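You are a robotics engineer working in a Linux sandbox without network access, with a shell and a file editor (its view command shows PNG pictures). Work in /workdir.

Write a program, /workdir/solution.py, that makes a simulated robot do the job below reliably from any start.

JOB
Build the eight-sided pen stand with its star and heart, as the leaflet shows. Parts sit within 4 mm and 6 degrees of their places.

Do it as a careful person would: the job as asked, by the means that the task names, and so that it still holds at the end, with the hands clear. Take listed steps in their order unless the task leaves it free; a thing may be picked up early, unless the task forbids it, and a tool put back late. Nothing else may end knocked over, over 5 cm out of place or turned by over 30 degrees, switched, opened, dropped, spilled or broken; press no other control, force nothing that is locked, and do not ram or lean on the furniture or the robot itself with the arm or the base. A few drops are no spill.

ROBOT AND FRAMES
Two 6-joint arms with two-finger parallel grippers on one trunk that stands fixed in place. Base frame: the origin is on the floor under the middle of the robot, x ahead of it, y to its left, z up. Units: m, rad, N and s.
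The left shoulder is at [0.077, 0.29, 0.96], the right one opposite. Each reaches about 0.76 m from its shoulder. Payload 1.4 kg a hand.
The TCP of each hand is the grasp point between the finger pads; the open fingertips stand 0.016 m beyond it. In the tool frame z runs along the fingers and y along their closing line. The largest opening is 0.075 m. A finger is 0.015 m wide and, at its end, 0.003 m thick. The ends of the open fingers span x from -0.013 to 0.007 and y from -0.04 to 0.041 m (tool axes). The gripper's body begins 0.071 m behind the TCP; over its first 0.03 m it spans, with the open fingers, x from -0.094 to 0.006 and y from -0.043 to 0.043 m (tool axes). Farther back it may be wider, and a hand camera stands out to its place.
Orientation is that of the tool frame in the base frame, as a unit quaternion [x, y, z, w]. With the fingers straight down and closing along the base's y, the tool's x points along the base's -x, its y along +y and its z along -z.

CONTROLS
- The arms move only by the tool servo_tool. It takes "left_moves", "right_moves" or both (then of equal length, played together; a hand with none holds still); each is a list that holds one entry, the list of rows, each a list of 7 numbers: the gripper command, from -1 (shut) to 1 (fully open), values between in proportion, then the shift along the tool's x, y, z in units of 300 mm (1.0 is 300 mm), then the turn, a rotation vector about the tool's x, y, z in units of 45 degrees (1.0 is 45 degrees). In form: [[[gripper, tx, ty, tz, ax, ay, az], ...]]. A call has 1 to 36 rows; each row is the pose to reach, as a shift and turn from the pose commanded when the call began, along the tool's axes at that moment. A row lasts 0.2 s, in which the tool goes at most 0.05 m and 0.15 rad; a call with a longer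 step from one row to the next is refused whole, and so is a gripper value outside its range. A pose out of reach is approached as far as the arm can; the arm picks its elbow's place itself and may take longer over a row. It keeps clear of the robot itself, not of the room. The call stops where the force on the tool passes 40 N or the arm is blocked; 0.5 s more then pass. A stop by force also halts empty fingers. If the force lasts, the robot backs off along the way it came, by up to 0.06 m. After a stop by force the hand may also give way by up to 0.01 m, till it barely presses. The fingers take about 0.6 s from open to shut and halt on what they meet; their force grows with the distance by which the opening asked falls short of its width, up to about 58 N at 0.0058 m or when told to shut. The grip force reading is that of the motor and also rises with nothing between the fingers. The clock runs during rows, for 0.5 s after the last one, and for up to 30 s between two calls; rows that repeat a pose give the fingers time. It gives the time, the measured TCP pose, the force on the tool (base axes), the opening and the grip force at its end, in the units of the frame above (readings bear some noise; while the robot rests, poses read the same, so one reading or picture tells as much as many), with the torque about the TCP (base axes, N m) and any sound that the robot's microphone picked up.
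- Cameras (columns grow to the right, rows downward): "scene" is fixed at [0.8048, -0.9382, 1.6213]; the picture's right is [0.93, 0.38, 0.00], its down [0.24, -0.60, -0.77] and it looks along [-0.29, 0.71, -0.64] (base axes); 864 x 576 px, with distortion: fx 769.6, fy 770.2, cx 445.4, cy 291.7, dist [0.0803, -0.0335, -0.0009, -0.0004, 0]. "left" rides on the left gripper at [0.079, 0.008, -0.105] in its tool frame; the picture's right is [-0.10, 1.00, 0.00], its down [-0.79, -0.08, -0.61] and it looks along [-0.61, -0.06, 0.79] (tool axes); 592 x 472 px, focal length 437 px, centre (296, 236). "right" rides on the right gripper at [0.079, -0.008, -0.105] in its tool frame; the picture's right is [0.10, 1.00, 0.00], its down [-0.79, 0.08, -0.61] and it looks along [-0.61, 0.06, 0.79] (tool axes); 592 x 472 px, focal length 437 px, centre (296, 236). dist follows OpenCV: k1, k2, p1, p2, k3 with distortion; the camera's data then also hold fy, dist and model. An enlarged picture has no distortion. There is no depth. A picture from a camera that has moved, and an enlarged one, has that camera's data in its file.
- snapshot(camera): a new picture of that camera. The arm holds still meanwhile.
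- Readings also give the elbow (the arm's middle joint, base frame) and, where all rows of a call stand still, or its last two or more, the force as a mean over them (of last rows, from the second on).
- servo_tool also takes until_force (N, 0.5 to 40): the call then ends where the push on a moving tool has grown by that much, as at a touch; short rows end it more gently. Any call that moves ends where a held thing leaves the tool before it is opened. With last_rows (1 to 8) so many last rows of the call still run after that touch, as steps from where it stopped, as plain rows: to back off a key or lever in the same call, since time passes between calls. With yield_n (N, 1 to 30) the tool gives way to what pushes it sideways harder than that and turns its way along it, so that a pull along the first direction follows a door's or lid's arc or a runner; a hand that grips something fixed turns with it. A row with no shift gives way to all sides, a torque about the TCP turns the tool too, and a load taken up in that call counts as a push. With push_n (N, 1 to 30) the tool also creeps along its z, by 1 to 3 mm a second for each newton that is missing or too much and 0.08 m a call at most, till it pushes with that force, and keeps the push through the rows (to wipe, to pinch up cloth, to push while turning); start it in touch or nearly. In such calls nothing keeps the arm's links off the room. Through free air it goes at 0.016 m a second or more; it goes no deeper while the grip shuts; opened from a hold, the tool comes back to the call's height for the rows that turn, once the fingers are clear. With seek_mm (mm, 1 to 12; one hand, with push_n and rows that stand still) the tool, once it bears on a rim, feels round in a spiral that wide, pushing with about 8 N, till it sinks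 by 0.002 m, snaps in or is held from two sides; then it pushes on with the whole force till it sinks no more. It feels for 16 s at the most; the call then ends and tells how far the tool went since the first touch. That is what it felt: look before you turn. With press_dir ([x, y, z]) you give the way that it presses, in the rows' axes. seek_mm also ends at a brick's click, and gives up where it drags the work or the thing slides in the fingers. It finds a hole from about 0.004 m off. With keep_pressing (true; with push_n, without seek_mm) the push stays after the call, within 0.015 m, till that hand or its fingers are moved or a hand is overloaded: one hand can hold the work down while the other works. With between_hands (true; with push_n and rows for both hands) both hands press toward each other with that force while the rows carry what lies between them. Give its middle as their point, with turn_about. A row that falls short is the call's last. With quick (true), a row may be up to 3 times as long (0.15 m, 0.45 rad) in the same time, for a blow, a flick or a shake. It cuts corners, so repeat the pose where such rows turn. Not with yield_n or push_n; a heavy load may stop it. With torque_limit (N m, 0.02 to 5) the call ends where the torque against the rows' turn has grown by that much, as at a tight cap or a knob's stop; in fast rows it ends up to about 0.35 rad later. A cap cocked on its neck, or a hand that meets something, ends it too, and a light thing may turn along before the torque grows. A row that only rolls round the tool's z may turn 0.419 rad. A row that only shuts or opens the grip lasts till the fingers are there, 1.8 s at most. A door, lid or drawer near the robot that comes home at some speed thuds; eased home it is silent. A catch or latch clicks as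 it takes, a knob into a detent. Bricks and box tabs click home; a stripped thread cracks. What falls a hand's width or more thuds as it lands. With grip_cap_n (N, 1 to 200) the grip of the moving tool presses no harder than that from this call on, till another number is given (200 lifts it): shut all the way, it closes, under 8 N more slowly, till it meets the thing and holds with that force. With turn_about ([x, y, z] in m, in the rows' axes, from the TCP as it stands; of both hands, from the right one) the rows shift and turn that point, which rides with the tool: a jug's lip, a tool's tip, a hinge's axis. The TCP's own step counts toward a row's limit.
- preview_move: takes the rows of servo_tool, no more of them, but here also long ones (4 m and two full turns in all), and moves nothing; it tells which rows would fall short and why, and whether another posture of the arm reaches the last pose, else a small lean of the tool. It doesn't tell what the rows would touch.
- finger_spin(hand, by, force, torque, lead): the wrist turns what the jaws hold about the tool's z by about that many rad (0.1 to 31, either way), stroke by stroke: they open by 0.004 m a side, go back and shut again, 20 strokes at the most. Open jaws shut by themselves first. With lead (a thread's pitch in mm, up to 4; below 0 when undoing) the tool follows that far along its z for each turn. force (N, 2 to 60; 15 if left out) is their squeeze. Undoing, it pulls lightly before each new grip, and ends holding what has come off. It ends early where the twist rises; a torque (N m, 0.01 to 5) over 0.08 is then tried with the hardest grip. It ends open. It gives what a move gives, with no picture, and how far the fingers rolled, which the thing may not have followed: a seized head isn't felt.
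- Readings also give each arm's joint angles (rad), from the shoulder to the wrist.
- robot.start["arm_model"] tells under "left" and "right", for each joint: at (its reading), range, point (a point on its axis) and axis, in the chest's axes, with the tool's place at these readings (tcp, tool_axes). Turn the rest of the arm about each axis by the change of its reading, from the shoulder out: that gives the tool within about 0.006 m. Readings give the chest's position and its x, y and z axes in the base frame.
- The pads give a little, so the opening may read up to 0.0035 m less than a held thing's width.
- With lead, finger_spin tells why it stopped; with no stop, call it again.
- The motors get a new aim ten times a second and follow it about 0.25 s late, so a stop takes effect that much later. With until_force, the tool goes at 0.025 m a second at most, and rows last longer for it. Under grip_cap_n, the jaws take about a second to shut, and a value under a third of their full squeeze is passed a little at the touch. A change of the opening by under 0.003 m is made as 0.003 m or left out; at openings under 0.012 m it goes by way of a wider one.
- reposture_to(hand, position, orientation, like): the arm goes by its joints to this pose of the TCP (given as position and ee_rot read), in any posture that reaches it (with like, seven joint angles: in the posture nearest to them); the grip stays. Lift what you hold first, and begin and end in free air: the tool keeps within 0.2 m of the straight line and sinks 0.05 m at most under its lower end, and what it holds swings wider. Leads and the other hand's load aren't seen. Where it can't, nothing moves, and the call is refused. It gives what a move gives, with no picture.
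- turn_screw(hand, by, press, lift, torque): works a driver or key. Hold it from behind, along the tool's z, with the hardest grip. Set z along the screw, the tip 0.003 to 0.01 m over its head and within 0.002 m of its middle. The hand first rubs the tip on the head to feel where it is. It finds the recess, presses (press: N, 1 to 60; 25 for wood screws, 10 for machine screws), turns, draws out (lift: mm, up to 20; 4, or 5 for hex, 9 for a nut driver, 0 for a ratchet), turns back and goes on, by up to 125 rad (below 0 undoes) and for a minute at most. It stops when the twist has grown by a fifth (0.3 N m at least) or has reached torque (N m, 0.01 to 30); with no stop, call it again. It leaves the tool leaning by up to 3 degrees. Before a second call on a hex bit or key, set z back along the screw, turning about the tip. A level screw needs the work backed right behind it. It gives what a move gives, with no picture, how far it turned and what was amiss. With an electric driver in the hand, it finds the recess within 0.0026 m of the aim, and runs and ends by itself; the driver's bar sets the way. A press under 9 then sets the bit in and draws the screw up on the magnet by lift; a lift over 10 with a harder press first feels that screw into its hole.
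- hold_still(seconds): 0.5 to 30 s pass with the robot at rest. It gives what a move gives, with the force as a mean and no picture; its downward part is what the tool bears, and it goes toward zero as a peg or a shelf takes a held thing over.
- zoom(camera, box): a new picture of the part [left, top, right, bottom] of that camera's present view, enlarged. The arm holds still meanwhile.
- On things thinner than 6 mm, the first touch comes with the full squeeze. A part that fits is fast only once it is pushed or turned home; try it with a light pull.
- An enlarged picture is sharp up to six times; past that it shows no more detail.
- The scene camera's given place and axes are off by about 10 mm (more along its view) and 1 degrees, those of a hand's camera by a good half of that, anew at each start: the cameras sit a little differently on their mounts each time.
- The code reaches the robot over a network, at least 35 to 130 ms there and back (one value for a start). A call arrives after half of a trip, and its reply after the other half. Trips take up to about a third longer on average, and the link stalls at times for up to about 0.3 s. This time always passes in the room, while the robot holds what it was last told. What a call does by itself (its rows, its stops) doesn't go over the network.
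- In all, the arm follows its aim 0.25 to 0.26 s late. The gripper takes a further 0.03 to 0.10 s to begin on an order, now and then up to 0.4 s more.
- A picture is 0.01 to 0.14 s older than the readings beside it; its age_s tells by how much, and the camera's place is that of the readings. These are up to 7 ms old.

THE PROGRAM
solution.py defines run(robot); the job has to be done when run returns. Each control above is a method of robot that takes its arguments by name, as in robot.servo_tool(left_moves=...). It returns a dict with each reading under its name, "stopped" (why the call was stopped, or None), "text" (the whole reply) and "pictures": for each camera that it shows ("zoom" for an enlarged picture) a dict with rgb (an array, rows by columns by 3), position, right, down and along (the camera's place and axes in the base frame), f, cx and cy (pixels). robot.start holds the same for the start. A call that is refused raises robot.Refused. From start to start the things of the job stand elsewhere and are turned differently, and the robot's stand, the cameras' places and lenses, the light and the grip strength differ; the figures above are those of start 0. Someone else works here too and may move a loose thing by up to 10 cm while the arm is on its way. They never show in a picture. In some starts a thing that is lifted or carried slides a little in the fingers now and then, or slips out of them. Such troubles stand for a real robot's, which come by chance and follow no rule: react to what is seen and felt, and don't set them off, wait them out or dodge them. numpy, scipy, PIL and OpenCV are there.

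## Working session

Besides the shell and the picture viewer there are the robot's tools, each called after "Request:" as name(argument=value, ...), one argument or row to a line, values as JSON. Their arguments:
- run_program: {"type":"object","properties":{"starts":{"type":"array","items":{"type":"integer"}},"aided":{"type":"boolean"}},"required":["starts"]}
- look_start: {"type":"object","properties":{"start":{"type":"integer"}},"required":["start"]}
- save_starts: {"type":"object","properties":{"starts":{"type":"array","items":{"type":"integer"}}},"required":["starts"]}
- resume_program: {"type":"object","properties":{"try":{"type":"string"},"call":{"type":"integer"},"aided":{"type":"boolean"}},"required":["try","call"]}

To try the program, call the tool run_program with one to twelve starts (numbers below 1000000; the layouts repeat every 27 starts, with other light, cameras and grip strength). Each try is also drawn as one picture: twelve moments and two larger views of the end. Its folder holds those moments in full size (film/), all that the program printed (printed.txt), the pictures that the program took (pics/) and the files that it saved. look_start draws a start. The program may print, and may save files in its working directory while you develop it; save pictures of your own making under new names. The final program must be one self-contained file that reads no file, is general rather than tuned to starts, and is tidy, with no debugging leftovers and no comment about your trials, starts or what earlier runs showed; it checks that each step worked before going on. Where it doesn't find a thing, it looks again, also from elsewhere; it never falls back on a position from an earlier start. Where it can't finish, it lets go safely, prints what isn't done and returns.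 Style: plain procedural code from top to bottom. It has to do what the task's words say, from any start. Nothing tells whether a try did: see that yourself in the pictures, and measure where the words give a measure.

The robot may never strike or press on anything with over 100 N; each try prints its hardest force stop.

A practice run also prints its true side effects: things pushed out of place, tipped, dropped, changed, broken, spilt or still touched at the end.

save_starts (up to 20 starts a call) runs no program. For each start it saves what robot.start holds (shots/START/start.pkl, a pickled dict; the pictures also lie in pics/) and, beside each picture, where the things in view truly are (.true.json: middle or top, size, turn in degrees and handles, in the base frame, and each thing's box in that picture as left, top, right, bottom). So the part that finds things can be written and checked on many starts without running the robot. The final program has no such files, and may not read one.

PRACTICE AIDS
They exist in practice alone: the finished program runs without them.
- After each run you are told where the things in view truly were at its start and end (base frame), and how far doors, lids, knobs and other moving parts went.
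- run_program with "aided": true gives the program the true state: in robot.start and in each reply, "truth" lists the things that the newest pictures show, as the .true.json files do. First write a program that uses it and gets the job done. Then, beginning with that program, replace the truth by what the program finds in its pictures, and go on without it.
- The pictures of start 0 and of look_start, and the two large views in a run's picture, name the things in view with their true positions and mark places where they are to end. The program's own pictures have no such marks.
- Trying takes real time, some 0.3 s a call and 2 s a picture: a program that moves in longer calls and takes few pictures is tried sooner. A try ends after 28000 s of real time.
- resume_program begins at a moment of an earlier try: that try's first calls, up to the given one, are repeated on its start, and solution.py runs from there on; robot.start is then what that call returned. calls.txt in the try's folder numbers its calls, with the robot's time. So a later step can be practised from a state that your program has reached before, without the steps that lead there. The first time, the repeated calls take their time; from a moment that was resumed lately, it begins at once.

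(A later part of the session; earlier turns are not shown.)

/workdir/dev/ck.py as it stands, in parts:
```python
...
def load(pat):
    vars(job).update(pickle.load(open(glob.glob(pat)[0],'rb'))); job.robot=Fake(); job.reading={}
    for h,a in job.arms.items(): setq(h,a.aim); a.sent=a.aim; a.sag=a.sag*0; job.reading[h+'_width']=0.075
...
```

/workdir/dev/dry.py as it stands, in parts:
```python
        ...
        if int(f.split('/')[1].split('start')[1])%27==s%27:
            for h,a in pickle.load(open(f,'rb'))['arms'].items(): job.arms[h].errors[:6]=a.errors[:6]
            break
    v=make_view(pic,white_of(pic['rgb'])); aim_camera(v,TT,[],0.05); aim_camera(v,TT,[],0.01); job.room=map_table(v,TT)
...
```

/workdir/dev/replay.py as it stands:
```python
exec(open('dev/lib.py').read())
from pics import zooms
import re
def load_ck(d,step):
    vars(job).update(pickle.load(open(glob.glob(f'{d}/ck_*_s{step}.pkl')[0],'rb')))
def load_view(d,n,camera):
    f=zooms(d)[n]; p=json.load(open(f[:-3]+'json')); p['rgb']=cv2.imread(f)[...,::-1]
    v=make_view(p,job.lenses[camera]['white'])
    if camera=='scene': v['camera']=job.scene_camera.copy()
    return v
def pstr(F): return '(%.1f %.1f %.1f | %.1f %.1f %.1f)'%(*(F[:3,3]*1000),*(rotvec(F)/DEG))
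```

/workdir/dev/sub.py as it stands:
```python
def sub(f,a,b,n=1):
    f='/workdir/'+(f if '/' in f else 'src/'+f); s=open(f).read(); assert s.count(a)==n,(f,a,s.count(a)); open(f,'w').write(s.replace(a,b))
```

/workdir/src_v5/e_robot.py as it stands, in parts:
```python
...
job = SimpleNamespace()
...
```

```bash
cd /workdir && cat src/j_base.py src/h_start.py; cat tmp/why.py tmp/reach.py dev/sub.py
```

```text
# ---------------------------------------------------------------- sliding and turning the base
# The left hand sets staves whose faces lie along its arm, so the base is turned for each pair of pockets.
# A turn of the base is told by the direction of its block, counted from the left arm's direction.

PLATE = prism(box(-104, 52, -52, 52), 6, 6.1, 0)["points"][:-4:12]
RADIUS = dict(liner=28 * MM, rim=43 * MM)
# How far the fingers may lean at a part on the table, with the hand's camera still clear of it.
FLATTEST = dict(liner=66 * DEG, rim=56 * DEG)
PLAIN_TURNS, GREEN_TURNS = [0, -90], [-45, -135]


def plate_points(frames):
    return np.vstack([carry(frame, PLATE) for frame in frames])


def work_pose(block, across=None):
    """The base's pose beside the holder for a turn of it."""
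    for along in np.arange(0.135, 0.2, 0.005):
        ring = carry(job.poses["holder"], (along, job.across if across is None else across, 0))
        frame = about(2, bearing("left", ring) + (block + 180) * DEG, ring)
        if gaps_to(plate_points([frame]), things_of(["holder"])).min() > 0.01:
            break
    return frame


def work_sweep(across=None):
    return [work_pose(block, across) for block in range(0, -136, -15)]


def choose_work_place():
    """Picks the place along the holder at which the base has most room to turn."""
    job.across = max(np.arange(-0.08, 0.05, 0.01), key=lambda across: min(
        room_at(plate_points(work_sweep(across))).min(), 0.035) - 0.1 * abs(across + 0.03))
    job.focus = work_pose(-90)[:3, 3]


def loose_parts():
    return [name for name in standing() if name in RADIUS and name not in job.stands_in]


def in_the_way(name, path):
    centre = job.poses[name][None, :3, 3] + 6 * MM * UP
    gaps = np.linalg.norm(plate_points(path) - centre, axis=1).reshape(len(path), -1).min(1) - RADIUS[name]
    return gaps.min() < min(0.012, gaps[0] - 2 * MM)


def base_routes(goal):
    """Ways for the base to slide to a goal, turning either way round about some place."""
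    start = job.poses["base"]
    swing = wrap(yaw_of(goal) - yaw_of(start))
    first, last = start[:3, 3], goal[:3, 3]
    grid = [carry(job.poses["holder"], (x, y, 0)) for x in np.arange(0.14, 0.33, 0.03) for y in np.arange(-0.11, 0.08, 0.03)]
    for via in [(first + last) / 2, first, last] + grid:
        for angle in (swing, swing - np.copysign(2 * np.pi, swing)):
            for share in (0.5, 0):
                stops = np.array([(*first, 0), (*via, share * angle), (*via, (1 - share) * angle), (*last, angle)])
                lengths = np.r_[0, np.cumsum(np.linalg.norm(np.diff(stops, axis=0) * (1, 1, 1, 0.1), axis=1) + 1e-6)]
                marks = np.linspace(0, lengths[-1], int(lengths[-1] / 0.008) + 3)
                rows = np.array([np.interp(marks, lengths, column) for column in stops.T]).T
                yield lengths[-1], [about(2, yaw_of(start) + row[3], row[:3]) for row in rows]


def plan_slide(goal):
    """The base's poses on the shortest way that is clear of the holder and the table's limits, and of loose parts if it can."""
    def cost(route):
        length, path = route
        points = plate_points(path)
        gaps = np.minimum(room_at(points) - 5 * MM, gaps_to(points, things_of(["holder"]))).reshape(len(path), -1).min(1)
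        farthest = max(np.hypot(*(frame[:3, 3] - shoulder("right"))[:2]) for frame in path[1:])
        return (length + 60 * max(min(0.008, gaps[0]) - gaps.min(), 0) + 20 * max(farthest - 0.69, 0)
                + 0.3 * sum(in_the_way(name, path) for name in loose_parts()))
    return min(base_routes(goal), key=cost)[1]


def set_aside(name, path):
    """Puts a loose part on a free spot, away from these poses of the base and from the hand that slides it."""
    arm = job.arms["right"]

    def way_onto(spot, swing=0):
        goal = tool_for("right", facing("right", name, arm.hold, spot) @ turn(z=swing * DEG))
        lean = max(tilt_of(goal) - FLATTEST[name], 0)
        return lifted(spot @ turn(*lean * goal[:3, 1]) @ inv(spot) @ goal, RADIUS[name] * np.sin(lean))

    def ways_onto(spot):
        goals = [way_onto(spot, swing) for swing in (0, 45, -45, 90, -90, 110, -110)]
        return [goal for goal in goals if is_free("right", goal, name)]

    def suits(spot):
        return ways_onto(spot) if arm.load else choose_grasp("right", name, spot) is not None

    spots = np.array([(x, y, TABLE) for x in np.arange(0.2, 0.8, 0.015) for y in np.arange(-0.55, 0.3, 0.015)])
    obstacles = [("base", frame) for frame in path[::2]] + things_of(standing(name))
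    distance = np.linalg.norm((spots - shoulder("right"))[:, :2], axis=1)
    margins = [room_at(spots) - RADIUS[name], gaps_to(spots + 6 * MM * UP, obstacles) - RADIUS[name] - 0.01,
               0.69 - distance, distance - 0.42, carry(inv(job.poses["holder"]), spots)[:, 0]]
    if name == "liner":
        wrists = [frame[:3, 3] - 0.11 * turn(z=bearing("right", frame[:3, 3]))[:3, 0] for frame in path]
        margins.append(cKDTree(wrists).query(spots)[0] - 0.07)
    margin = np.min(margins, 0)
    way = np.linalg.norm(spots - job.poses[name][:3, 3], axis=1)
    camera_to_stand = np.linalg.norm(spots - 0.14 * unit((spots - shoulder("right")) * (1, 1, 0)) - job.focus, axis=1)
    merit = (np.minimum(margin, 0.025) - 0.04 * way - 0.1 * np.maximum(distance - 0.62, 0)
             - 0.5 * np.maximum(0.1 - camera_to_stand, 0))
    choices = [pose(spots[k]) for k in np.argsort(-merit) if margin[k] > 0][::3]
    spot = next(filter(suits, choices), None)
    if spot is None:
        raise Stuck(f"there is no place in reach for the {name}")
    pick("right", [name], spot)
    goal = next(iter(ways_onto(spot)), way_onto(spot))
    travel("right", raised("right", goal, 0.04, 0))
    step_through("right", lifted(goal, 0.02), lifted(goal, -1.5 * MM))
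    let_go("right", GRIPS[name][0] * MM, spot @ turn(z=yaw_of(goal @ arm.hold)))
    park("right")
    locate(name)


def lies_as(kind):
    """Whether the liner is found as this kind of thing: upright, or tipped."""
    job.kinds["liner"] = kind
    return refit("liner", 0.02) or find("liner")


def stand_up():
    """Makes sure that the loose liner stands. If it has tipped over, it is taken near one end and put on the other."""
    arm = job.arms["right"]
    if lies_as("liner"):
        return
    if not lies_as("tipped"):
        raise Stuck("the liner is not to be seen")
    park("left")
    for roll, tilt, way in product((0, 12, -12, 24, -24), range(55, 24, -5), (0, np.pi)):
        lying = job.poses["liner"] @ turn(z=way)
        grasp = lying @ shift(-0.02, 0, 0.028) @ turn(x=roll * DEG) @ pad_pose((0, 0, 0.003), 0, tilt * DEG)
        if is_free("right", grasp, "liner"):
            break
    else:
        raise Stuck("the right hand cannot reach the tipped liner")
    wide, width, force = GRIPS["liner"]
    pinch("right", "liner", grasp, wide * MM, width * MM, force)
    job.kinds["liner"], arm.load, arm.hold = "liner", "liner", inv(tool("right")) @ lying @ ON_SIDE
    step_through("right", lifted(grasp, 0.02), raised("right", grasp, 0.05, 0), pace=0.006)
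    set_aside("liner", [job.poses["base"]])


def base_grasps():
    """Ways to hold the base: by a stave that stands in it, else by its boss. Each as (thing, tool pose, width, opening, force)."""
    staves = [name for name in group_of("base") if name in STAVES]
    for name in staves:
        frame = job.poses[name]
        for quarter in range(4):
            heading, width = yaw_of(frame) + quarter * 90 * DEG, (0.003, 0.019)[quarter % 2]
            if abs(wrap(heading - bearing("right", frame[:3, 3]))) < 80 * DEG:
                for tilt in (35, 45, 55):
                    yield name, pad_pose(carry(frame, (0, 0, 0.109)), heading, tilt * DEG), width, width + 0.02, 200
    if group_of("base") == ["base"]:
        boss = carry(job.poses["base"], (0, 0, 0.046))
        for tilt in range(35, 61, 5):
            for swing in sorted(range(-60, 61, 15), key=abs):
                yield "base", pad_pose(boss, bearing("right", boss) + swing * DEG, tilt * DEG), 0.047, FULL_OPENING, 200


def plan_stroke(path):
    """The grasp with which the right hand gets the base farthest along the path, and how many poses that is."""
    best, best_merit = (None, 0), 0
    for choice in base_grasps():
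        name, grasp, _, wide, _ = choice
        tools = [frame @ inv(path[0]) @ grasp for frame in path]
        count = next((k for k, frame in enumerate(tools) if not in_reach("right", [frame, lifted(frame, 0.03)])), len(path))
        gap = clearances("right", [grasp], wide, [name])[0]
        if count + 1 <= best_merit or count < 2 or gap < 1 * MM:
            continue
        count = int(np.cumprod(clearances("right", tools[:count], wide, group_of("base")) > 8 * MM).sum())
        merit = (count + min(gap, 0.006) / 0.01) / (1 + 2 * misses_like(grasp))
        if count > 1 and merit > best_merit:
            best, best_merit = (choice, count), merit
    return best


def slide_base(choice, path):
    """Takes hold of the base, slides it along these poses and lets go where it has got to."""
    name, grasp, width, wide, force = choice
    pinch("right", name, grasp, wide, width, force)
    relative = inv(job.poses["base"]) @ tool("right")
    job.arms["right"].aim = joints("right")
    play("right", [joints_for("right", lifted(frame @ relative, 1.5 * MM))[0] for frame in path + path[-1:]])
    displace(group_of("base"), path[-1] @ inv(job.poses["base"]))
    if name != "base" and refit("base", 0.02):
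        step_through("right", job.poses["base"] @ relative)
    here = tool("right")
    grip("right", min(wide, width + 0.014) if name != "base" else wide)
    step_through("right", lifted(here, 0.02), raised("right", here, 0.05, 0), pace=0.006)


def bring_base(block):
    """Gets the base to its place beside the holder, turned as asked, with no loose part where it has to turn."""
    if "liner" in loose_parts() and not job.arms["right"].load:
        stand_up()
    for _ in range(7):
        locate("base")
        goal = work_pose(block)
        far, turned = gap_between(job.poses["base"], goal)
        if far < 0.015 and turned < 7 * DEG:
            return
        park("left")
        for name in loose_parts():
            locate(name)
        path = plan_slide(goal)
        choice, count = plan_stroke(path)
        blocking = [name for name in loose_parts() if in_the_way(name, path) or (name == "liner" and count < min(len(path), 5))]
        if job.arms["right"].load or blocking:
            set_aside(job.arms["right"].load or blocking[0], path + work_sweep())
        elif choice is None:
            raise Stuck("the right hand gets no hold on the base")
        else:
            slide_base(choice, path[:count])
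            park("right")
    raise Stuck("the base does not get to its place")


# ---------------------------------------------------------------- getting ready

STAVES = [f"stave {k}" for k in range(8)]


def begin(robot):
    """Sets up what is known of the job: as yet only the cameras and the arms."""
    job.robot, job.reading = robot, robot.start
    job.arms, job.lenses, job.poses, job.kinds, job.stands_in, job.holds = {}, {}, {}, {}, {}, {}
    job.fitted, job.misses = set(), []
    job.focus = np.array([0.55, -0.1, TABLE])
    for camera in ("scene", "left", "right"):
        picture = robot.start["pictures"][camera]
        white = white_of(picture["rgb"])
        view = make_view(picture, white)
        job.lenses[camera] = dict(white=white, f=view["f"], centre=view["centre"], size=view["size"])
        if camera == "scene":
            job.scene_camera = view["camera"]
        else:
            job.arms[camera] = SimpleNamespace(
                aim=joints(camera), sent=joints(camera), grip=1.0, sag=np.zeros(6), errors=np.zeros(len(ERROR_SPREAD)),
                load=None, hold=None, mount=inv(read_tool(camera)) @ view["camera"], sightings=[], tips=None)


def park(hand):
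    """Draws a hand back, out of the other's way, with its camera on the place of the work."""
    arm = job.arms[hand]
    spot = shoulder(hand) + 0.26 * turn(z=-18 * DEG)[:3, 0] + 0.04 * UP
    goal = hand_pose(spot, np.arctan2(*(job.focus - spot)[1::-1]), 15 * DEG)
    if gap_between(tool_at(hand, arm.aim), goal)[0] > 0.02:
        travel(hand, goal)
    if not arm.load and opening(hand) < 0.07:
        grip(hand, FULL_OPENING)


def find_holder():
    """Finds the holder, and by it corrects the scene camera and tells the plain staves from the green ones."""
    names = ["holder", "star", "heart"] + STAVES
    for name, (kind, frame) in zip(names, full_holder(shift(z=TABLE))):
        job.kinds[name], job.poses[name] = kind, frame
    job.stands_in = {name: "holder" for name in names[1:]}
    if not find("holder", [0.02, 0.02, 0.01, 1 * DEG, 1 * DEG, 10 * DEG]):
        raise Stuck("the holder is not to be seen")
    seen = job.poses["holder"]
    levelling = about(2, yaw_of(seen), (*seen[:2, 3], TABLE)) @ inv(seen)
    job.scene_camera = levelling @ job.scene_camera
    displace(names, levelling)
    view = look("scene", points_of(things_of(names)), 0.01)
    aim_camera(view, things_of(names), [], 0.015)
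    job.scene_camera = view["camera"]
    upper_half = np.outer(np.arange(70, 110, 4) * MM, UP)
    greenness = [np.mean(classes_at(view, project(view, carry(job.poses[name], upper_half))) == GREEN) for name in STAVES]
    for rank, k in enumerate(np.argsort(greenness)):
        job.kinds[STAVES[k]] = "plain" if rank < 4 else "green"


def survey():
    """Finds all parts and the free part of the table, then learns each arm's errors."""
    job.poses.clear()
    park("right")
    park("left")
    find_holder()
    for name in ("liner", "base", "rim"):
        job.kinds[name], job.poses[name] = name, shift(z=TABLE)
        if not find(name):
            raise Stuck(f"the {name} is not to be seen")
    job.room = map_table(look("scene"), things_of(standing()))
    choose_work_place()
    for hand in ("left", "right"):
        learn_arm(hand, ["holder", "base", "liner"] + group_of("holder")[1:])
        park(hand)
src=open('dev/dry.py').read()
src=src.replace("except Stuck as e: NOTE.append('STUCK '+str(e))","except Stuck as e: NOTE.append('STUCK '+str(e)); why(args)")
def why(args):
    np.set_printoptions(precision=0)
    hand,names=('right',[args[0]]) if isinstance(args[0],str) else ('left',[n for n in STAVES if job.kinds[n]=='plain'][:1])
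    for name in names:
        kind=job.kinds[name]; width=GRIPS[kind][0]*MM
        block=job.turns[0]; spot=job.poses['base']@(lifted(pocket(90-block-180),-SEAT_DEPTH) if hand=='left' else shift(z=MOUTH if name=='liner' else RIM_SEAT))
        print(name,job.poses[name][:3,3]*1000,'base',job.poses['base'][:3,3]*1000,yaw_of(job.poses['base'])/DEG)
        rows=[]
        for grasp in grasps_on(hand,name):
            hold=inv(grasp)@as_taken(name,grasp); place=facing(hand,name,hold,spot); out=[]
            for F,but in ((grasp,[name]),(place@inv(hold),[name]+(group_of('base') if name in STAVES else []))):
                own=hand_points(hand,width); P=carry(F,own); G={n:gaps_to(P,things_of([n])) for n in standing(*but)}; G['table']=P[:,2]-TABLE
                n=min(G,key=lambda n:G[n].min()); out.append((min(joints_for(hand,f)[1] for f in (F,lifted(F,0.03)))/MM,G[n].min()/MM,n,own[G[n].argmin()]/MM))
            rows.append((min(out[0][0]-6,out[0][1]-2,out[1][0]-6,out[1][1]-2),'tilt %.0f off %.0f'%(np.arccos(-grasp[2,2])/DEG,wrap(heading_of(grasp)-bearing(hand,grasp[:3,3]))/DEG),' | '.join('slack %.0f gap %.0f %s %s'%o for o in out)))
        for r in sorted(rows,key=lambda r:-r[0])[:7]: print('  ',*r[1:])
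exec(src)
exec(open('dev/replay.py').read())
np.set_printoptions(precision=1)
for d in ('073_start344','049_start47','067_start317','033_start58','037_start85','040_start139','045_start166'):
    load_ck('runs/'+d,2); a=job.arms['right']
    G=[g for g in grasps_on('right','liner')][20::5]
    print(d,job.poses['liner'][:3,3]/MM,'foot',a.errors[12:15]/MM,'offs',a.errors[:6]/DEG,[('%.0f'%(np.arccos(-g[2,2])/DEG),'%.0f %.0f'%(joints_for('right',g)[1]/MM,joints_for('right',lifted(g,0.03))[1]/MM)) for g in G], joints_for('right',G[-1])[0]/DEG)
def sub(f,a,b,n=1):
    f='/workdir/'+(f if '/' in f else 'src/'+f); s=open(f).read(); assert s.count(a)==n,(f,a,s.count(a)); open(f,'w').write(s.replace(a,b))
```

```bash
cd /workdir && cat src/g_look.py; time python3 dev/dry.py 344 20 47
```

```text
# ---------------------------------------------------------------- looking, and learning the arms' errors

FINGERTIPS = np.array([(4.5, -39.5, 16), (4.5, 40.5, 16)]) * MM
CLEAR_RAY = np.array([-np.sin(21 * DEG), 0, np.cos(21 * DEG)])
LEVEL = [0.02, 0.02, 1e-6, 1e-5, 1e-5, 10 * DEG]
KEY_COLOUR = dict(holder=WOOD, base=MAGENTA, rim=MAGENTA, liner=PINK, tipped=PINK, plain=PALE, green=GREEN, star=YELLOW, heart=RED)
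PERIOD = dict(holder=2 * np.pi, base=2 * np.pi, rim=45 * DEG, liner=1 * DEG,
              **dict.fromkeys(("tipped", "plain", "green", "star", "heart"), np.pi))


def camera_pose(camera):
    if camera == "scene":
        return job.scene_camera
    arm = job.arms[camera]
    return tool(camera) @ true_mount(arm.mount, arm.errors)


def darken_links(view):
    """Counts the arms' white links in a view as dark, like the rest of the robot. What shows beside them is spared."""
    links = np.zeros_like(view["classes"])
    for point in np.vstack([link_points(hand, joints(hand)) for hand in job.arms]):
        depth = carry(inv(view["camera"]), point)[2]
        if depth > 0.06:
            cv2.circle(links, project(view, point).astype(int).tolist(), int(0.055 * view["f"] / depth), 1, -1)
    beside_colour = cv2.dilate((view["classes"] > DARK).astype(np.uint8), np.ones((17, 17)))
    view["classes"][links > beside_colour] = DARK


def is_hidden(view, things):
    """Whether the robot covers most of the things."""
    return np.mean(classes_at(view, project(view, points_of(things))) == DARK) > 0.7


def look(camera, points=None, margin=0.0):
    """A view of these points with a margin (m) round them, or of all that the camera sees."""
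    whole = dict(job.lenses[camera], camera=camera_pose(camera))
    low, high = np.zeros(2), whole["size"].astype(float)
    if points is not None:
        pixels = np.clip(project(whole, points), low, high)
        pad = 6 + margin * whole["f"] / np.linalg.norm(np.mean(points, 0) - whole["camera"][:3, 3])
        half = high * np.clip(((np.ptp(pixels, axis=0) + 2 * pad) / high).max(), 1 / 6, 1) / 2
        middle = np.clip((pixels.min(0) + pixels.max(0)) / 2, half, high - half)
        low, high = middle - half, middle + half
    reply = call("zoom", camera=camera, box=[int(round(x)) for x in (*low, *high)])
    view = dict(make_view(reply["pictures"]["zoom"], whole["white"]), camera=camera_pose(camera))
    if camera == "scene" and points is not None:
        darken_links(view)
    return view


def view_pose(hand, target, heading, tilt, distance):
    """A tool pose from which the hand's camera sees the target clear of the fingers."""
    frame = hand_pose(target, heading, tilt)
    return frame @ pose(-job.arms[hand].mount[:3, 3] - distance * CLEAR_RAY)


def misfit_of(hand, sighting, errors):
    """How far the camera was seen to be from where these errors put it, as shifts and turns in units of their usual size."""
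    q, camera, point = sighting
    slip = true_tool(hand, q, errors) @ true_mount(job.arms[hand].mount, errors) @ inv(camera)
    return np.r_[(carry(slip, point) - point) / MM, rotvec(slip) / (0.4 * DEG)]


def calibrate(hand):
    """Fits the arm's errors to where its camera was seen to be, and to where it sees its own fingertips."""
    arm = job.arms[hand]

    def misfits(errors):
        found = [errors / ERROR_SPREAD] + [misfit_of(hand, sighting, errors) for sighting in arm.sightings]
        if arm.tips is not None:
            seen = carry(inv(true_mount(arm.mount, errors)), FINGERTIPS)
            found.append((seen[:, :2] / seen[:, 2:] - arm.tips).ravel() / 0.002)
        return np.concatenate(found)

    arm.errors = least_squares(misfits, arm.errors, x_scale=ERROR_SPREAD, loss="soft_l1", f_scale=2.0, max_nfev=8).x


def find_fingertips(hand, view):
    """Where the open fingers end in the hand's own picture, as directions; None if they don't stand out."""
    own = dict(view, camera=true_mount(job.arms[hand].mount, job.arms[hand].errors))
    _, patches = cv2.connectedComponents((view["classes"] == DARK).astype(np.uint8))
    tips = []
    for tip in FINGERTIPS:
        column, row = project(own, tip + (-10 * MM, 0.2 * tip[1], -40 * MM)).astype(int)
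        rows, columns = np.nonzero((patches == patches[row, column]) & (patches > 0))
        near = np.abs(columns - project(own, tip)[0]) < 50
        if not near.any():
            return None
        top = near & (rows <= rows[near].min() + 1)
        tips.append((columns[top].mean(), rows[near].min()))
        if np.ptp(columns[top]) > 12 or np.linalg.norm(tips[-1] - project(own, tip)) > 60:
            return None
    return (np.array(tips) - view["centre"]) / view["f"]


def sight(hand, view, names, doubt):
    """Learns from a hand's view of things whose places are known. Gives whether they matched."""
    things = things_of(names)
    if aim_camera(view, things, things_of(standing(*names)), doubt) < 0.4:
        return False
    points = points_of(things)
    point = points[within(view, project(view, points))].mean(0)
    arm = job.arms[hand]
    arm.sightings = arm.sightings[:6] + arm.sightings[6:][-12:] + [(joints(hand), view["camera"], point)]
    calibrate(hand)
    return True


def learn_arm(hand, names):
    """Views the things from several sides to learn the arm's errors. A view that disagrees with the rest is left out."""
    arm = job.arms[hand]
    target = np.mean([job.poses[name][:3, 3] for name in names[:2]], 0) + 0.04 * UP
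    tips = []
    for swing, tilt, distance in ((0, 10, 0.33), (50, 15, 0.33), (25, 30, 0.36), (-25, 25, 0.36), (-55, 5, 0.33), (0, 25, 0.31)):
        goals = [view_pose(hand, target, bearing(hand, target) + swing * DEG, (tilt + more) * DEG, distance)
                 for more in (0, 10, -10, 20, -20, 30, 40)]
        goals = [goal for goal in goals if joints_for(hand, goal)[1] > 0.01 and clearances(hand, [goal], FULL_OPENING)[0] > 0.045]
        if not goals:
            continue
        travel(hand, goals[0])
        view = look(hand)
        tips += [found for found in [find_fingertips(hand, view)] if found is not None]
        arm.tips = np.median(tips, 0) if tips else None
        sight(hand, view, names, 0.03 if arm.sightings else 0.06)
    if len(arm.sightings) < 3 or arm.tips is None:
        raise Stuck(f"the {hand} camera does not make out the parts")
    misfits = [np.linalg.norm(misfit_of(hand, sighting, arm.errors)) for sighting in arm.sightings]
    if max(misfits) > 6 and len(misfits) > 3:
        del arm.sightings[np.argmax(misfits)]
        calibrate(hand)


def displace(names, motion):
    for name in names:
        job.poses[name] = motion @ job.poses[name]


def refit(name, doubt, spread=LEVEL):
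    """Measures a thing on the table, and what stands in it, near its last known place. Gives whether it is there."""
    names = group_of(name)
    things, others = things_of(names), things_of(standing(*names))
    view = look("scene", points_of(things), doubt + 0.01)
    step = slide_level(view, things, others, doubt)[0] if doubt > 4 * MM else np.eye(4)
    things = moved(step, things)
    if name == "base":
        things, others = things[:1], others + things[1:]
    motion, share = fit([view], things, others, reaches_for(min(doubt, 0.015)), spread)
    there = share > (0.7 if job.kinds[name] == "liner" else 0.5) and not is_hidden(view, things)
    if there:
        displace(names, motion @ step)
    return there


def hand_sees(hand, name):
    """Whether a hand's camera shows a thing at its last known place."""
    names = group_of(name)
    view = look(hand, points_of(things_of(names)), 0.02)
    share = aim_camera(view, things_of(names), things_of(standing(*names)), 8 * MM)
    seen = camera_pose(hand) @ inv(view["camera"]) @ job.poses[name]
    return share > 0.6 and gap_between(seen, job.poses[name])[0] < 8 * MM


def is_in_place(name):
    """Whether a thing is still where it was. If the robot hides it from the scene camera, the hands' cameras tell."""
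    before, things = job.poses[name], things_of(group_of(name))
    if refit(name, 0.02):
        return gap_between(before, job.poses[name])[0] <= 5 * MM
    return is_hidden(look("scene", points_of(things), 0.03), things) and any(hand_sees(hand, name) for hand in job.arms)


def outlooks():
    """Gives each camera as it stands, then the left one from above the work, if that hand is free."""
    yield from job.lenses
    target = job.focus + (0.06, 0.03, 0)
    goals = [view_pose("left", target, bearing("left", target), tilt * DEG, 0.35) for tilt in range(0, 41, 5)]
    goals = [goal for goal in goals if in_reach("left", [goal]) and clearances("left", [goal], FULL_OPENING)[0] > 0.045]
    if goals and not job.arms["left"].load:
        travel("left", goals[0])
        yield "left"


def find(name, spread=LEVEL):
    """Searches for a thing, and what stands in it, from one outlook after another. Gives whether it is found."""
    names, kind = group_of(name), job.kinds[name]
    before = {member: job.poses[member] for member in names}
    for camera in outlooks():
        for guess in search(look(camera), things_of(names), things_of(standing(*names)), KEY_COLOUR[kind], PERIOD[kind])[:3]:
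            displace(names, guess)
            if refit(name, 0.015 if camera == "scene" else 0.04, spread):
                return True
            job.poses.update(before)
    return False


def locate(name):
    """Makes sure of where a thing on the table is. If it doesn't show there, the hands first get out of the view."""
    if refit(name, 0.02):
        return
    for hand in job.arms:
        park(hand)
    if not refit(name, 0.02) and not find(name):
        raise Stuck(f"the {name} is not to be seen")
344 y-10 ASIDE rim:45/13 ->0.58,0.11 base:35/0|ASIDE STUCK there is no place in reach for the liner [23, 260] 14sTraceback (most recent call last):
  File "/workdir/dev/dry.py", line 50, in <module>
    tr=truth_of(s); TT=true_things(tr); T=dict(TT); H=T['holder']
  File "<string>", line 17, in truth_of
IndexError: list index out of range

real	0m14.428s
user	0m14.416s
sys	0m0.118s
```

```bash
cd /workdir && python3 tmp/why.py 344; python3 tmp/reach.py; ls shots | sort -n | tr '\n' ' '
```

```text
liner [780. -65. 740.] base [501.   9. 740.] 146.55064357368937
   tilt 70 off 0 slack -10 gap 4 table [ 105.  -19. -123.] | slack 60 gap 31 stave 1 [  6.  60. -44.]
   tilt 65 off 0 slack -15 gap 17 table [ 105.  -19. -123.] | slack 77 gap 31 stave 1 [  6.  60. -44.]
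   tilt 70 off 20 slack -17 gap 4 table [ 105.  -19. -123.] | slack 60 gap 31 stave 1 [  6.  60. -44.]
   tilt 70 off -20 slack -17 gap 4 table [ 105.  -19. -123.] | slack 60 gap 31 stave 1 [  6.  60. -44.]
   tilt 65 off 20 slack -27 gap 17 table [ 105.  -19. -123.] | slack 77 gap 31 stave 1 [  6.  60. -44.]
   tilt 65 off -20 slack -27 gap 17 table [ 105.  -19. -123.] | slack 77 gap 31 stave 1 [  6.  60. -44.]
   tilt 60 off 0 slack -29 gap 30 table [ 105.  -19. -123.] | slack 94 gap 31 stave 1 [  6.  60. -44.]
344 y-10 ASIDE rim:45/13 ->0.58,0.11 base:35/0|ASIDE STUCK there is no place in reach for the liner [23, 260] 15s
073_start344 [765.2 -54.8 740. ] foot [ 5.  -0.8 -1.1] offs [ 0.9 -0.2  1.   2.8  0.2 -0.4] [('65', '-10 -10'), ('70', '9 10')] [ 18.4  83.   35.5 -12.1  89.9   0.5]
049_start47 [769.3 -65.3 740. ] foot [ 5.6 -2.7 -1.8] offs [ 0.2 -0.2  0.9  2.9  0.2 -0.7] [('65', '-10 -10'), ('70', '9 10')] [ 18.5  83.1  35.1 -11.8  90.2   0.9]
067_start317 [787.7 -62.7 740. ] foot [24.  -5.9  1. ] offs [ 0.8  0.1  0.8  2.8  0.2 -0.3] [('65', '-10 -10'), ('70', '8 9')] [ 18.5  83.5  34.2 -11.5  91.1   0.8]
033_start58 [768.6 -96.9 740. ] foot [ 3.1  3.2 -1.8] offs [-0.5  0.   0.7  2.7 -1.   2.1] [('65', '8 8'), ('70', '18 19')] [ 16.2  78.7  44.1 -16.3  90.7  -2.2]
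037_start85 [777.5 -91.1 740. ] foot [11.   7.7  1.1] offs [-0.3  0.4  0.7  2.5 -0.9  2.4] [('65', '7 8'), ('70', '18 19')] [ 16.   78.8  43.8 -16.2  90.5  -2.6]
040_start139 [780.9 -71.5 740. ] foot [15.6 14.7 -0.6] offs [ 0.5  0.7 -0.4  3.4 -0.9  1.9] [('65', '6 6'), ('70', '17 18')] [ 16.1  79.   43.2 -16.   90.1  -2.2]
045_start166 [804.6 -91.5 740. ] foot [36.1 11.  -2.4] offs [-0.6  0.3 -0.1  3.2 -0.9  2.6] [('65', '8 8'), ('70', '19 20')] [ 16.1  78.2  45.  -16.7  90.8  -2.6]
0 1 2 3 4 5 6 7 8 9 10 11 12 13 14 15 16 17 18 19 344 345 346 400 401 402 403 404 405 406 407 408 409 410 411 412 413 414 415 416 417 418 419 434 435 452 461 462 479 488 489 506 515 516 533 542 543 560 569 570 587 596 597 
```

View /workdir/tmp/m.png

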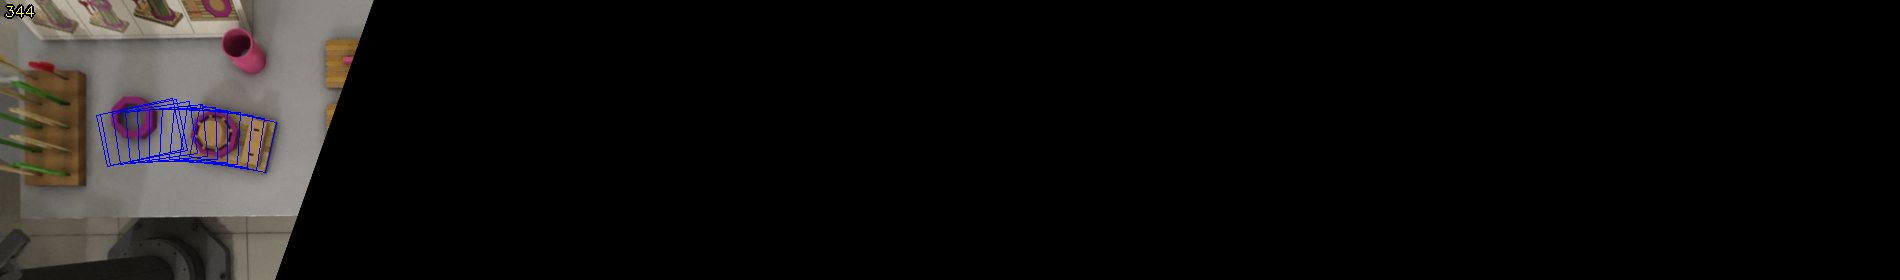

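```bash
cd /workdir && python3 - <<'E'
exec(open('dev/sub.py').read())
sub('dev/dry.py',"""            for h,a in pickle.load(open(f,'rb'))['arms'].items(): job.arms[h].errors[:6]=a.errors[:6]
""","""            ck=pickle.load(open(f,'rb'))
            d=np.mean([T[n][:3,3]-ck['poses'][n][:3,3] for n in ('base','liner','rim')],0)
            for h,a in ck['arms'].items(): job.arms[h].errors[:6]=a.errors[:6]; job.arms[h].errors[12:]=a.errors[12:]; job.arms[h].errors[12:14]+=d[:2]
""")
E
python3 tmp/why.py 344; ls runs/*/ck_*_s1.pkl | awk -F/ '{print $2}' | tr '\n' ' '
```

```text
344 y-10 ASIDE rim:45/13 ->0.58,0.11 base:35/0|[liner t70 s8 g4] ASIDE [liner t70 s8 g4] [liner t70 s8 g4] line:70/0 ->0.65,-0.11 line:45/0|s1:35/-11|s2:35/-17|s1:45/21e s4:35/-5|s7:35/-26|ASIDE [rim t55 s13 g4] [rim t55 s13 g4] rim:55/34 ->0.64,-0.10 s2:35/-72e s0:35/-5|s3:35/-23|s2:35/66 s5:35/-13|s6:35/-20|rim:45/-22(c8)|star:35/-33|hear:70/-29|| [274, 2515] 11s
018_start3 021_start1 021_start2 021_start4 021_start5 022_start10 022_start4 022_start5 022_start6 022_start7 022_start8 022_start9 023_start0 023_start11 023_start12 023_start13 023_start14 023_start15 023_start16 023_start17 023_start18 023_start19 023_start6 023_start8 024_start12 024_start19 024_start28 024_start29 024_start30 024_start31 024_start32 024_start34 024_start36 024_start37 024_start38 024_start6 025_start19 025_start30 025_start36 025_start38 025_start39 025_start40 025_start41 025_start42 025_start43 025_start6 033_start44 033_start45 033_start46 033_start54 033_start55 033_start56 033_start57 033_start58 033_start59 033_start60 033_start63 033_start66 036_start82 036_start84 036_start86 036_start90 036_start93 036_start96 037_start81 037_start83 037_start85 037_start88 037_start91 037_start95 038_start108 038_start111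 038_start114 038_start117 038_start120 038_start123 040_start135 040_start136 040_start137 040_start138 040_start139 040_start140 040_start141 040_start142 040_start143 040_start144 040_start145 040_start146 043_start147 043_start148 043_start149 043_start150 043_start151 043_start152 043_start153 043_start154 043_start162 043_start163 043_start164 043_start165 045_start166 045_start167 045_start168 045_start169 045_start170 045_start171 046_start172 046_start173 046_start174 046_start175 046_start176 048_start22 048_start23 049_start103 049_start47 049_start48 049_start49 049_start50 049_start51 049_start52 049_start53 049_start76 049_start77 058_start242 058_start251 059_start140 059_start146 059_start149 059_start153 059_start242 059_start269 059_start275 059_start296 061_start140 061_start146 061_start149 061_start153 061_start242 061_start269 066_start111 066_start317 066_start414 066_start569 066_start83 067_start317 067_start569 068_start414 073_start344 073_start346 
```

```bash
cd /workdir && nproc && (for g in "0 1 2 3 4 5 6" "7 8 9 10 11 12 13" "14 15 16 17 18 19 344" "345 346 401 402 403 404"; do python3 dev/dry.py $g > "tmp/dry_${g%% *}.txt" 2>&1 & done; wait); cat tmp/dry_0.txt tmp/dry_7.txt tmp/dry_14.txt tmp/dry_345.txt | cut -c1-420; cat dev/build.py
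```

```text
2
0 y40 base:35/61|line:45/0|s1:45/-11|s2:45/-16|s1:35/22e s4:45/-6|s7:45/-24|s1:35/27 s0:45/-5|s3:45/-22|s1:35/70 s5:50/-12|s6:50/-19|rim:45/-24|star:35/-30|hear:70/-27|| [238, 2133] 16s
1 y10 ASIDE line:45/0 ->0.55,-0.19 base:35/0|line:45/0|s1:35/-6|s2:35/-12|s1:35/22e s4:35/1|s7:35/-20|s2:35/-71e s0:35/0|s3:35/-17|s2:35/68 s5:40/-6|s6:40/-13|rim:45/10|star:35/-26|hear:70/-23|| [249, 2226] 20s
2 y-30 base:35/0|line:45/0|s1:35/2|s2:35/-4|s2:45/24e s4:35/9|s7:35/-12|s2:45/-71e(c13) s0:35/8|s3:35/-10|s2:35/67 s5:40/2|s6:40/-5|rim:45/-6|star:35/-19|hear:70/-17|| [238, 2122] 16s
3 y-0 base:35/0|line:50/0|s1:35/-6|s2:35/-12|s2:35/-67 s4:35/0|s7:35/-20|s1:35/19 s0:35/0|s3:35/-18|s7:35/67 s5:40/-7|s6:40/-14|rim:45/5|star:35/-27|hear:70/-24|| [238, 2101] 17s
4 y-30 base:40/45|ASIDE line:70/0(c8) ->0.59,-0.14 line:45/0|s1:40/-16|s2:40/-22|s2:45/30e s4:40/-12|s7:45/-29|s2:45/-61e s0:40/-11|s3:40/-26|s7:45/-14 s1:35/26 s5:45/-18|s6:45/-24|rim:45/-16|star:35/-35|hear:70/-31|| [261, 2354] 18s
5 y-20 ASIDE rim:45/14 ->0.55,-0.26 base:35/0|line:45/0|s1:48/-5|s2:50/-10|s1:45/-65(c13) s4:48/1|s7:50/-16|s1:35/24 s0:48/1|s3:50/-15|s7:35/71 s5:55/-5|s6:55/-11|rim:45/-8|star:40/-22|hear:70/-20|| [250, 2228] 19s
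6 y-30 ASIDE line:45/0 ->0.68,-0.29 base:35/0|line:45/0|s1:45/-9|s2:45/-14|s1:35/25e s4:45/-4|s7:45/-22|s2:35/-68e s0:45/-4|s3:45/-19|s2:35/71 s5:50/-10|s6:50/-16|rim:50/1|star:35/-27|hear:70/-24|| [249, 2222] 14s
7 y-30 base:35/46|line:65/-20|s1:35/-6|s2:35/-12|s1:35/20e s4:35/1|s7:35/-20|s2:35/-73e s0:35/1|s3:35/-18|s2:35/66 s5:35/-7|s6:35/-14|rim:45/-11|star:35/-27|hear:70/-24|| [238, 2126] 16s
8 y20 base:35/0|line:55/0|s1:40/1|s2:40/-5|s2:35/-65 s4:40/7|s7:40/-11|s1:35/21 s0:40/6|s3:40/-10|s7:35/69 s5:45/1|s6:45/-5|rim:45/-20|star:35/-18|hear:70/-16|| [238, 2106] 15s
9 y-30 ASIDE line:45/0 ->0.61,-0.17 base:55/0|line:45/0|s1:45/-7|s2:45/-13|s2:55/32e s2:45/-32 s4:45/-2|s7:45/-20|s7:35/32e s0:45/-2|s3:45/-18|s2:55/-12 s4:45/32 s5:50/-8|s6:50/-14|[rim t55 s15 g4] [rim t55 s15 g4] rim:55/7|star:35/-26|hear:70/-23|| [271, 2402] 18s
10 y-30 base:35/0|line:45/0|s1:35/-16|s2:35/-22|s2:45/28e s4:35/-12|s7:35/-30|s2:45/-63e s0:35/-10|s3:35/-27|s2:55/71 s5:40/-18|s6:40/-24|rim:45/-1|star:35/-36|hear:70/-32|| [239, 2121] 17s
11 y-20 ASIDE line:45/0 ->0.58,-0.28 base:35/-15|line:45/0|s1:48/0|s2:48/-6|s1:45/-65(c13) s4:48/5|s7:48/-12|s1:35/25 s0:48/5|s3:48/-11|s7:35/72 s5:60/-1|s6:60/-6|rim:45/16|star:45/-18|hear:70/-16|| [249, 2215] 19s
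12 y10 ASIDE line:45/0 ->0.67,-0.14 base:35/61 base:35/0|line:45/0|s1:40/3|s2:40/-3|s1:35/23e s4:40/10|s7:40/-9|s2:35/-70e s0:40/9|s3:40/-8|s1:45/71 s5:50/3|s6:50/-3|rim:45/-19|star:35/-16|hear:70/-14|| [258, 2317] 20s
13 y-10 ASIDE line:45/0 ->0.53,-0.23 base:35/46(c10)|line:45/0|s1:40/3|s2:40/-3|s1:35/21e s4:40/10|s7:40/-10|s1:35/26 s0:40/8|s3:40/-9|s1:35/69 s5:45/3|s6:45/-3|rim:45/-25|star:35/-17|hear:70/-14|| [249, 2220] 15s
14 y-30 base:35/30|line:45/0|s1:45/1|s2:45/-5|s2:35/-63 s4:45/7|s7:45/-11|s1:35/24 s0:45/6|s3:45/-10|s7:35/71 s5:50/1|s6:50/-5|rim:45/-8|star:35/-18|hear:70/-16|| [238, 2121] 16s
15 y-30 ASIDE rim:45/-1 ->0.70,-0.32 base:50/-15|line:45/0|s1:45/-5|s2:45/-11|s2:35/-62 s4:45/0|s7:45/-18|s1:35/24 s0:45/0|s3:45/-16|s7:35/72 s5:50/-6|s6:50/-12|rim:45/-1|star:35/-24|hear:70/-21|| [250, 2251] 18s
16 y20 ASIDE line:45/0 ->0.53,-0.23 base:35/0|line:45/0|s1:40/3|s2:40/-3|s1:35/-69 s4:40/9|s7:40/-10|s1:35/19 s0:40/8|s3:40/-9|s4:45/70 s5:45/3|s6:45/-4|rim:45/7|star:35/-17|hear:70/-15|| [249, 2221] 18s
17 y-10 ASIDE line:45/0 ->0.65,-0.11 base:35/0|line:45/0|s1:35/0|s2:35/-6|s2:35/-67 s4:35/8|s7:35/-13|s1:35/19 s0:35/7|s3:35/-12|s7:35/66 s5:40/1|s6:40/-6|rim:45/17|star:35/-20|hear:70/-18|| [249, 2226] 18s
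18 y-30 base:40/0|line:60/0(c12)|s1:48/2|s2:48/-3|s2:35/-62 s4:48/8|s7:48/-10|s1:35/25 s0:48/7|s3:48/-9|s7:35/72 s5:55/2|s6:55/-4|rim:45/12|star:40/-16|hear:70/-14|| [238, 2128] 16s
19 y-10 base:35/0|line:45/0|s1:35/1|s2:35/-5|s1:35/-70 s4:35/8|s7:35/-12|s1:35/18 s0:35/7|s3:35/-11|s4:35/69 s5:45/1|s6:45/-5|rim:45/17|star:35/-19|hear:70/-16|| [238, 2094] 16s
344 y-10 ASIDE rim:45/13 ->0.58,0.11 base:35/0|[liner t70 s8 g4] ASIDE [liner t70 s8 g4] [liner t70 s8 g4] line:70/0 ->0.65,-0.11 line:45/0|s1:35/-11|s2:35/-17|s1:45/21e s4:35/-5|s7:35/-26|ASIDE [rim t55 s13 g4] [rim t55 s13 g4] rim:55/34 ->0.64,-0.10 s2:35/-72e s0:35/-5|s3:35/-23|s2:35/66 s5:35/-13|s6:35/-20|rim:45/-22(c8)|star:35/-33|hear:70/-29|| [274, 2515] 18s
345 y-0 base:35/-15|line:65/0|s1:35/-23|s2:35/-28|ASIDE rim:50/3 ->0.65,-0.13 s2:35/-66 s4:35/-19|s7:35/-37|s1:35/20 s0:35/-17|s3:35/-33|s7:35/68 s5:35/-26|s6:35/-32|rim:45/-19|star:35/-42|hear:70/-38|| [251, 2232] 18s
346 y10 ASIDE rim:45/12 ->0.61,-0.22 base:50/45|line:50/0|s1:45/-3|s2:45/-9|s2:45/31e s4:45/2|s7:45/-15|s2:45/-61e(c13) s0:45/2|s3:45/-14|s7:45/-13 s1:35/28 s5:50/-4|s6:50/-10|rim:45/-12|star:35/-21|hear:70/-19|| [261, 2319] 19s
401 y-30 base:35/-15|line:55/0|s1:40/-7|s2:35/-13|s1:45/-71(c14) s4:40/-1|s7:35/-20|s1:35/18 s0:40/-1|s3:35/-18|s4:35/69 s5:45/-8|s6:45/-14|rim:45/-21|star:35/-27|hear:70/-24|| [238, 2119] 17s
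402 y-10 base:35/0|line:50/0|s1:35/-7|s2:35/-13|s2:35/-65 s4:35/-1|s7:35/-20|s1:35/21 s0:35/-1|s3:35/-18|s7:35/69 s5:40/-8|s6:40/-14|rim:45/15|star:35/-27|hear:70/-23|| [238, 2116] 18s
403 y-30 ASIDE line:50/0 ->0.71,-0.25 base:55/-30|line:50/0|s1:35/5|s2:35/-1|s2:35/-65 s4:35/12|s7:35/-8|s1:35/22 s0:35/11|s3:35/-7|s7:35/69 s5:40/6|s6:40/-1|rim:45/-10|star:35/-15|hear:70/-13|| [249, 2250] 19s
404 y-30 ASIDE rim:45/36 ->0.64,-0.23 base:35/-15|line:45/0|s1:48/1|s2:48/-4|s1:45/-66(c13) s4:48/7|s7:48/-10|s1:35/24 s0:48/7|s3:48/-9|s7:35/71 s5:55/2|s6:55/-4|rim:45/-10|star:40/-16|hear:70/-14|| [250, 2228] 18s
# build.py [dev [FROM_CHECKPOINT|-] [UPTO] [extra files]]
import sys,glob
parts=[open(f).read() for f in sorted(glob.glob('/workdir/src/[a-y]_*.py'))]
a=sys.argv[1:]
if a:
    src=None
    if len(a)>1 and a[1]!='-':
        run,step=a[1].split(':'); src=glob.glob("/workdir/runs/%s*/ck_*_s%s.pkl"%(run,step))[0]; print(src)
    parts+=['\nFROM=%r\nUPTO=%s\n'%(src,a[2] if len(a)>2 else 99),open('/workdir/dev/harness.py').read()]+[open(f).read() for f in a[3:]]
open('/workdir/solution.py','w').write(''.join(parts))
compile(''.join(parts),'solution.py','exec')
```

```bash
cd /workdir && python3 dev/build.py dev - 99 && wc -l solution.py && cat dev/harness.py | head -80; cat tmp/judge2.py
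```

```text
2156 solution.py


# ======== dev harness
import pickle, time, sys, traceback
np.set_printoptions(precision=1,suppress=True,linewidth=200)
DEV=SimpleNamespace(calls=0,n=0,t0=time.time(),truth=[],views=[],out=open('log.txt','w'),pics=False,last_truth='')
def say(*a):
    print('#%d'%DEV.calls,*a,file=DEV.out,flush=True)
def shout(*a): say(*a); print('#%d'%DEV.calls,*a)
_call=call
def call(control,**a):
    r=_call(control,**a); DEV.calls+=1; DEV.last=r
    if r.get('truth'):
        t=r['truth']; t=t.get('things',t) if isinstance(t,dict) else t
        DEV.truth=t
    if r.get('stopped'): shout('STOP',r['stopped'][:150])
    elif 'out of reach' in r.get('text',''): shout('OUT OF REACH')
    for line in r.get('text','').split('\n'):
        if 'sound' in line or 'hear' in line.split(':')[0]: say('SOUND',line[:150])
    return r
def pstr(F): return '(%.1f %.1f %.1f | %.1f %.1f %.1f)'%(*(F[:3,3]*1000),*(rotvec(F)/DEG))
def overlay(view,things,others=[],reach=2):
    im=np.clip(view['rgb'][...,::-1]*170,0,255).astype(np.uint8)
    if not things: return im
    o=outline_of(view,things,others)
    if len(o[0])==0: return im
    f,w=find_edges(view,o,reach)
    for u,ww in zip(project(view,o[0]),w):
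        cv2.circle(im,tuple((u*16).astype(int)),14,(0,255,0) if ww>0.1 else (255,0,0),-1,cv2.LINE_AA,4)
    return im
def show(tag,view,things=[],others=[]):
    DEV.n+=1; cv2.imwrite('v%04d_%d_%s.jpg'%(DEV.calls,DEV.n,tag),overlay(view,things,others))
def checkpoint(tag):
    d={k:v for k,v in vars(job).items() if k not in('robot','reading')}
    pickle.dump(d,open('ck_%d_%s.pkl'%(DEV.calls,tag),'wb'))
def restore(robot,path):
    vars(job).update(pickle.load(open(path,'rb'))); job.robot=robot; job.reading=robot.start; vars(job).setdefault('holds',{}); vars(job).setdefault('misses',[])
    DEV.calls=int(path.split('ck_')[-1].split('_')[0])
    if 'left_position' not in job.reading: call('hold_still',seconds=0.5)
def force(hand): return np.array(job.reading[hand+'_ft_force'])
def around(name,before=None,after=None):
    f=globals()[name]
    def g(*a,**k):
        b=before(*a,**k) if before else None
        try: r=f(*a,**k)
        except Stuck:
            if after: after('STUCK',b,*a,**k)
            raise
        if after: after(r,b,*a,**k)
        return r
    globals()[name]=g
_look=look
def look(*a,**k):
    v=_look(*a,**k); v['n']=DEV.calls; v['name']=a[0]; DEV.views=DEV.views[-3:]+[v]; return v
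_fit=fit
def fit(*a,**k):
    r=_fit(*a,**k); DEV.shares=getattr(DEV,'shares',[])[-3:]+[r[1]]; return r
_best_fit=best_fit; DEV.dump=[]
NAMES=dict(plain='plain stave',green='green stave',star='card star',heart='card heart',liner='card liner',rim='eight-sided rim')
def true_error(kind,F):
    base=[t for t in DEV.truth if t['name']=='pen stand base']; same=[t for t in DEV.truth if t['name']==NAMES[kind]]
    if not base or not same: return None
    B=pose(base[0]['centre'])@turn(z=base[0]['yaw']*DEG)@shift(0.026,0,-base[0]['size'][2]/2)
    mid=carry(F,(0,0,np.ptp(points_of([(kind,np.eye(4))],1)[:,2])/2))
    return min((carry(job.poses['base']@inv(B),t['centre']) for t in same),key=lambda p:np.linalg.norm(p-mid)),mid
def best_fit(*a,**k):
    keep=DEV.shares[-2:]; first=_fit(a[0],a[1],a[2],reaches_for(2.5*a[3]),a[4],a[5]); r=_best_fit(*a,**k); DEV.shares=keep+[r[1]]
    kind,F=a[1][0]; e=true_error(kind,r[0]@F); DEV.err=(F[:3,:3].T@(e[1]-e[0])/MM) if e else None
    DEV.dump.append(dict(n=DEV.calls,step=DEV.step,views=[(v['n'],v['name'],v['camera'].copy()) for v in a[0]],args=a[1:],true=e and e[0],result=r))
    if r[1]!=first[1]: say('    restart %.2f -> %.2f'%(first[1],r[1]),pstr(inv(first[0]@F)@r[0]@F))
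    return r
def _ml(r,b,hand,doubt,**k):
    r={True:'',False:'HIDDEN'}.get(r,r)
    a=job.arms[hand]; T=tool(hand)
    say('  measure',r or '',np.array(DEV.shares[-3:])*100,'change',pstr(inv(T@b[0])@load_pose(hand)),'err',DEV.err,'at',pstr(inv(target(hand,getattr(DEV,'seat',np.eye(4))))@load_pose(hand)))
    if DEV.pics or r:
        for v in DEV.views[-2:]: show('m',v,[(job.kinds[a.load],load_pose(hand))]+things_of(['base']),things_of(standing('base')))
around('measure_load',lambda hand,doubt,**k:(job.arms[hand].hold.copy(),job.poses['base'].copy()),_ml)
def _me(r,b,hand,name,frame,doubt,*a):
    if name==job.arms[hand].load and job.arms[hand].grip==-1: return
# lines: start | base x y z turn | liner | rim | star | heart | then staves as p/g x y turn (mm)
import sys,numpy as np
for line in sys.stdin:
    F=[f.split() for f in line.strip().split('|')]
    if len(F)<3: continue
    b=np.array(F[1],float); c,s=np.cos(np.radians(b[3])),np.sin(np.radians(b[3])); out=[]
    for n,f in zip(['liner','rim','star','heart']+['stave']*8,F[2:]):
        g=f[0]=='g'; v=np.array(f[1:] if n=='stave' else f,float)
        d=v[:3]-b[:3]; q=np.array([c*d[0]+s*d[1]-26,-s*d[0]+c*d[1],d[2]]); ang=np.degrees(np.arctan2(q[1],q[0])); rel=v[3]-b[3]
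        if n=='stave':
            k=round((ang-45*g)/90)*90+45*g; w=(31.5*np.cos(np.radians(k)),31.5*np.sin(np.radians(k)),51); e=(rel-k)%180-90
        else: w,e=dict(liner=((0,0,46),0),rim=((0,0,106),(rel+22.5)%45-22.5),star=((-78,24,62),(rel+90)%180-90),heart=((-78,-24,32),(rel+90)%180-90))[n]
        out.append((np.linalg.norm(q-w),abs(e),n))
    print(F[0][0],len(out),'parts; worst %.1f mm (%s), %.0f deg'%(max(out)[0],max(out)[2],max(o[1] for o in out)),' '.join('%.1f'%o[0] for o in out[:4]))
```

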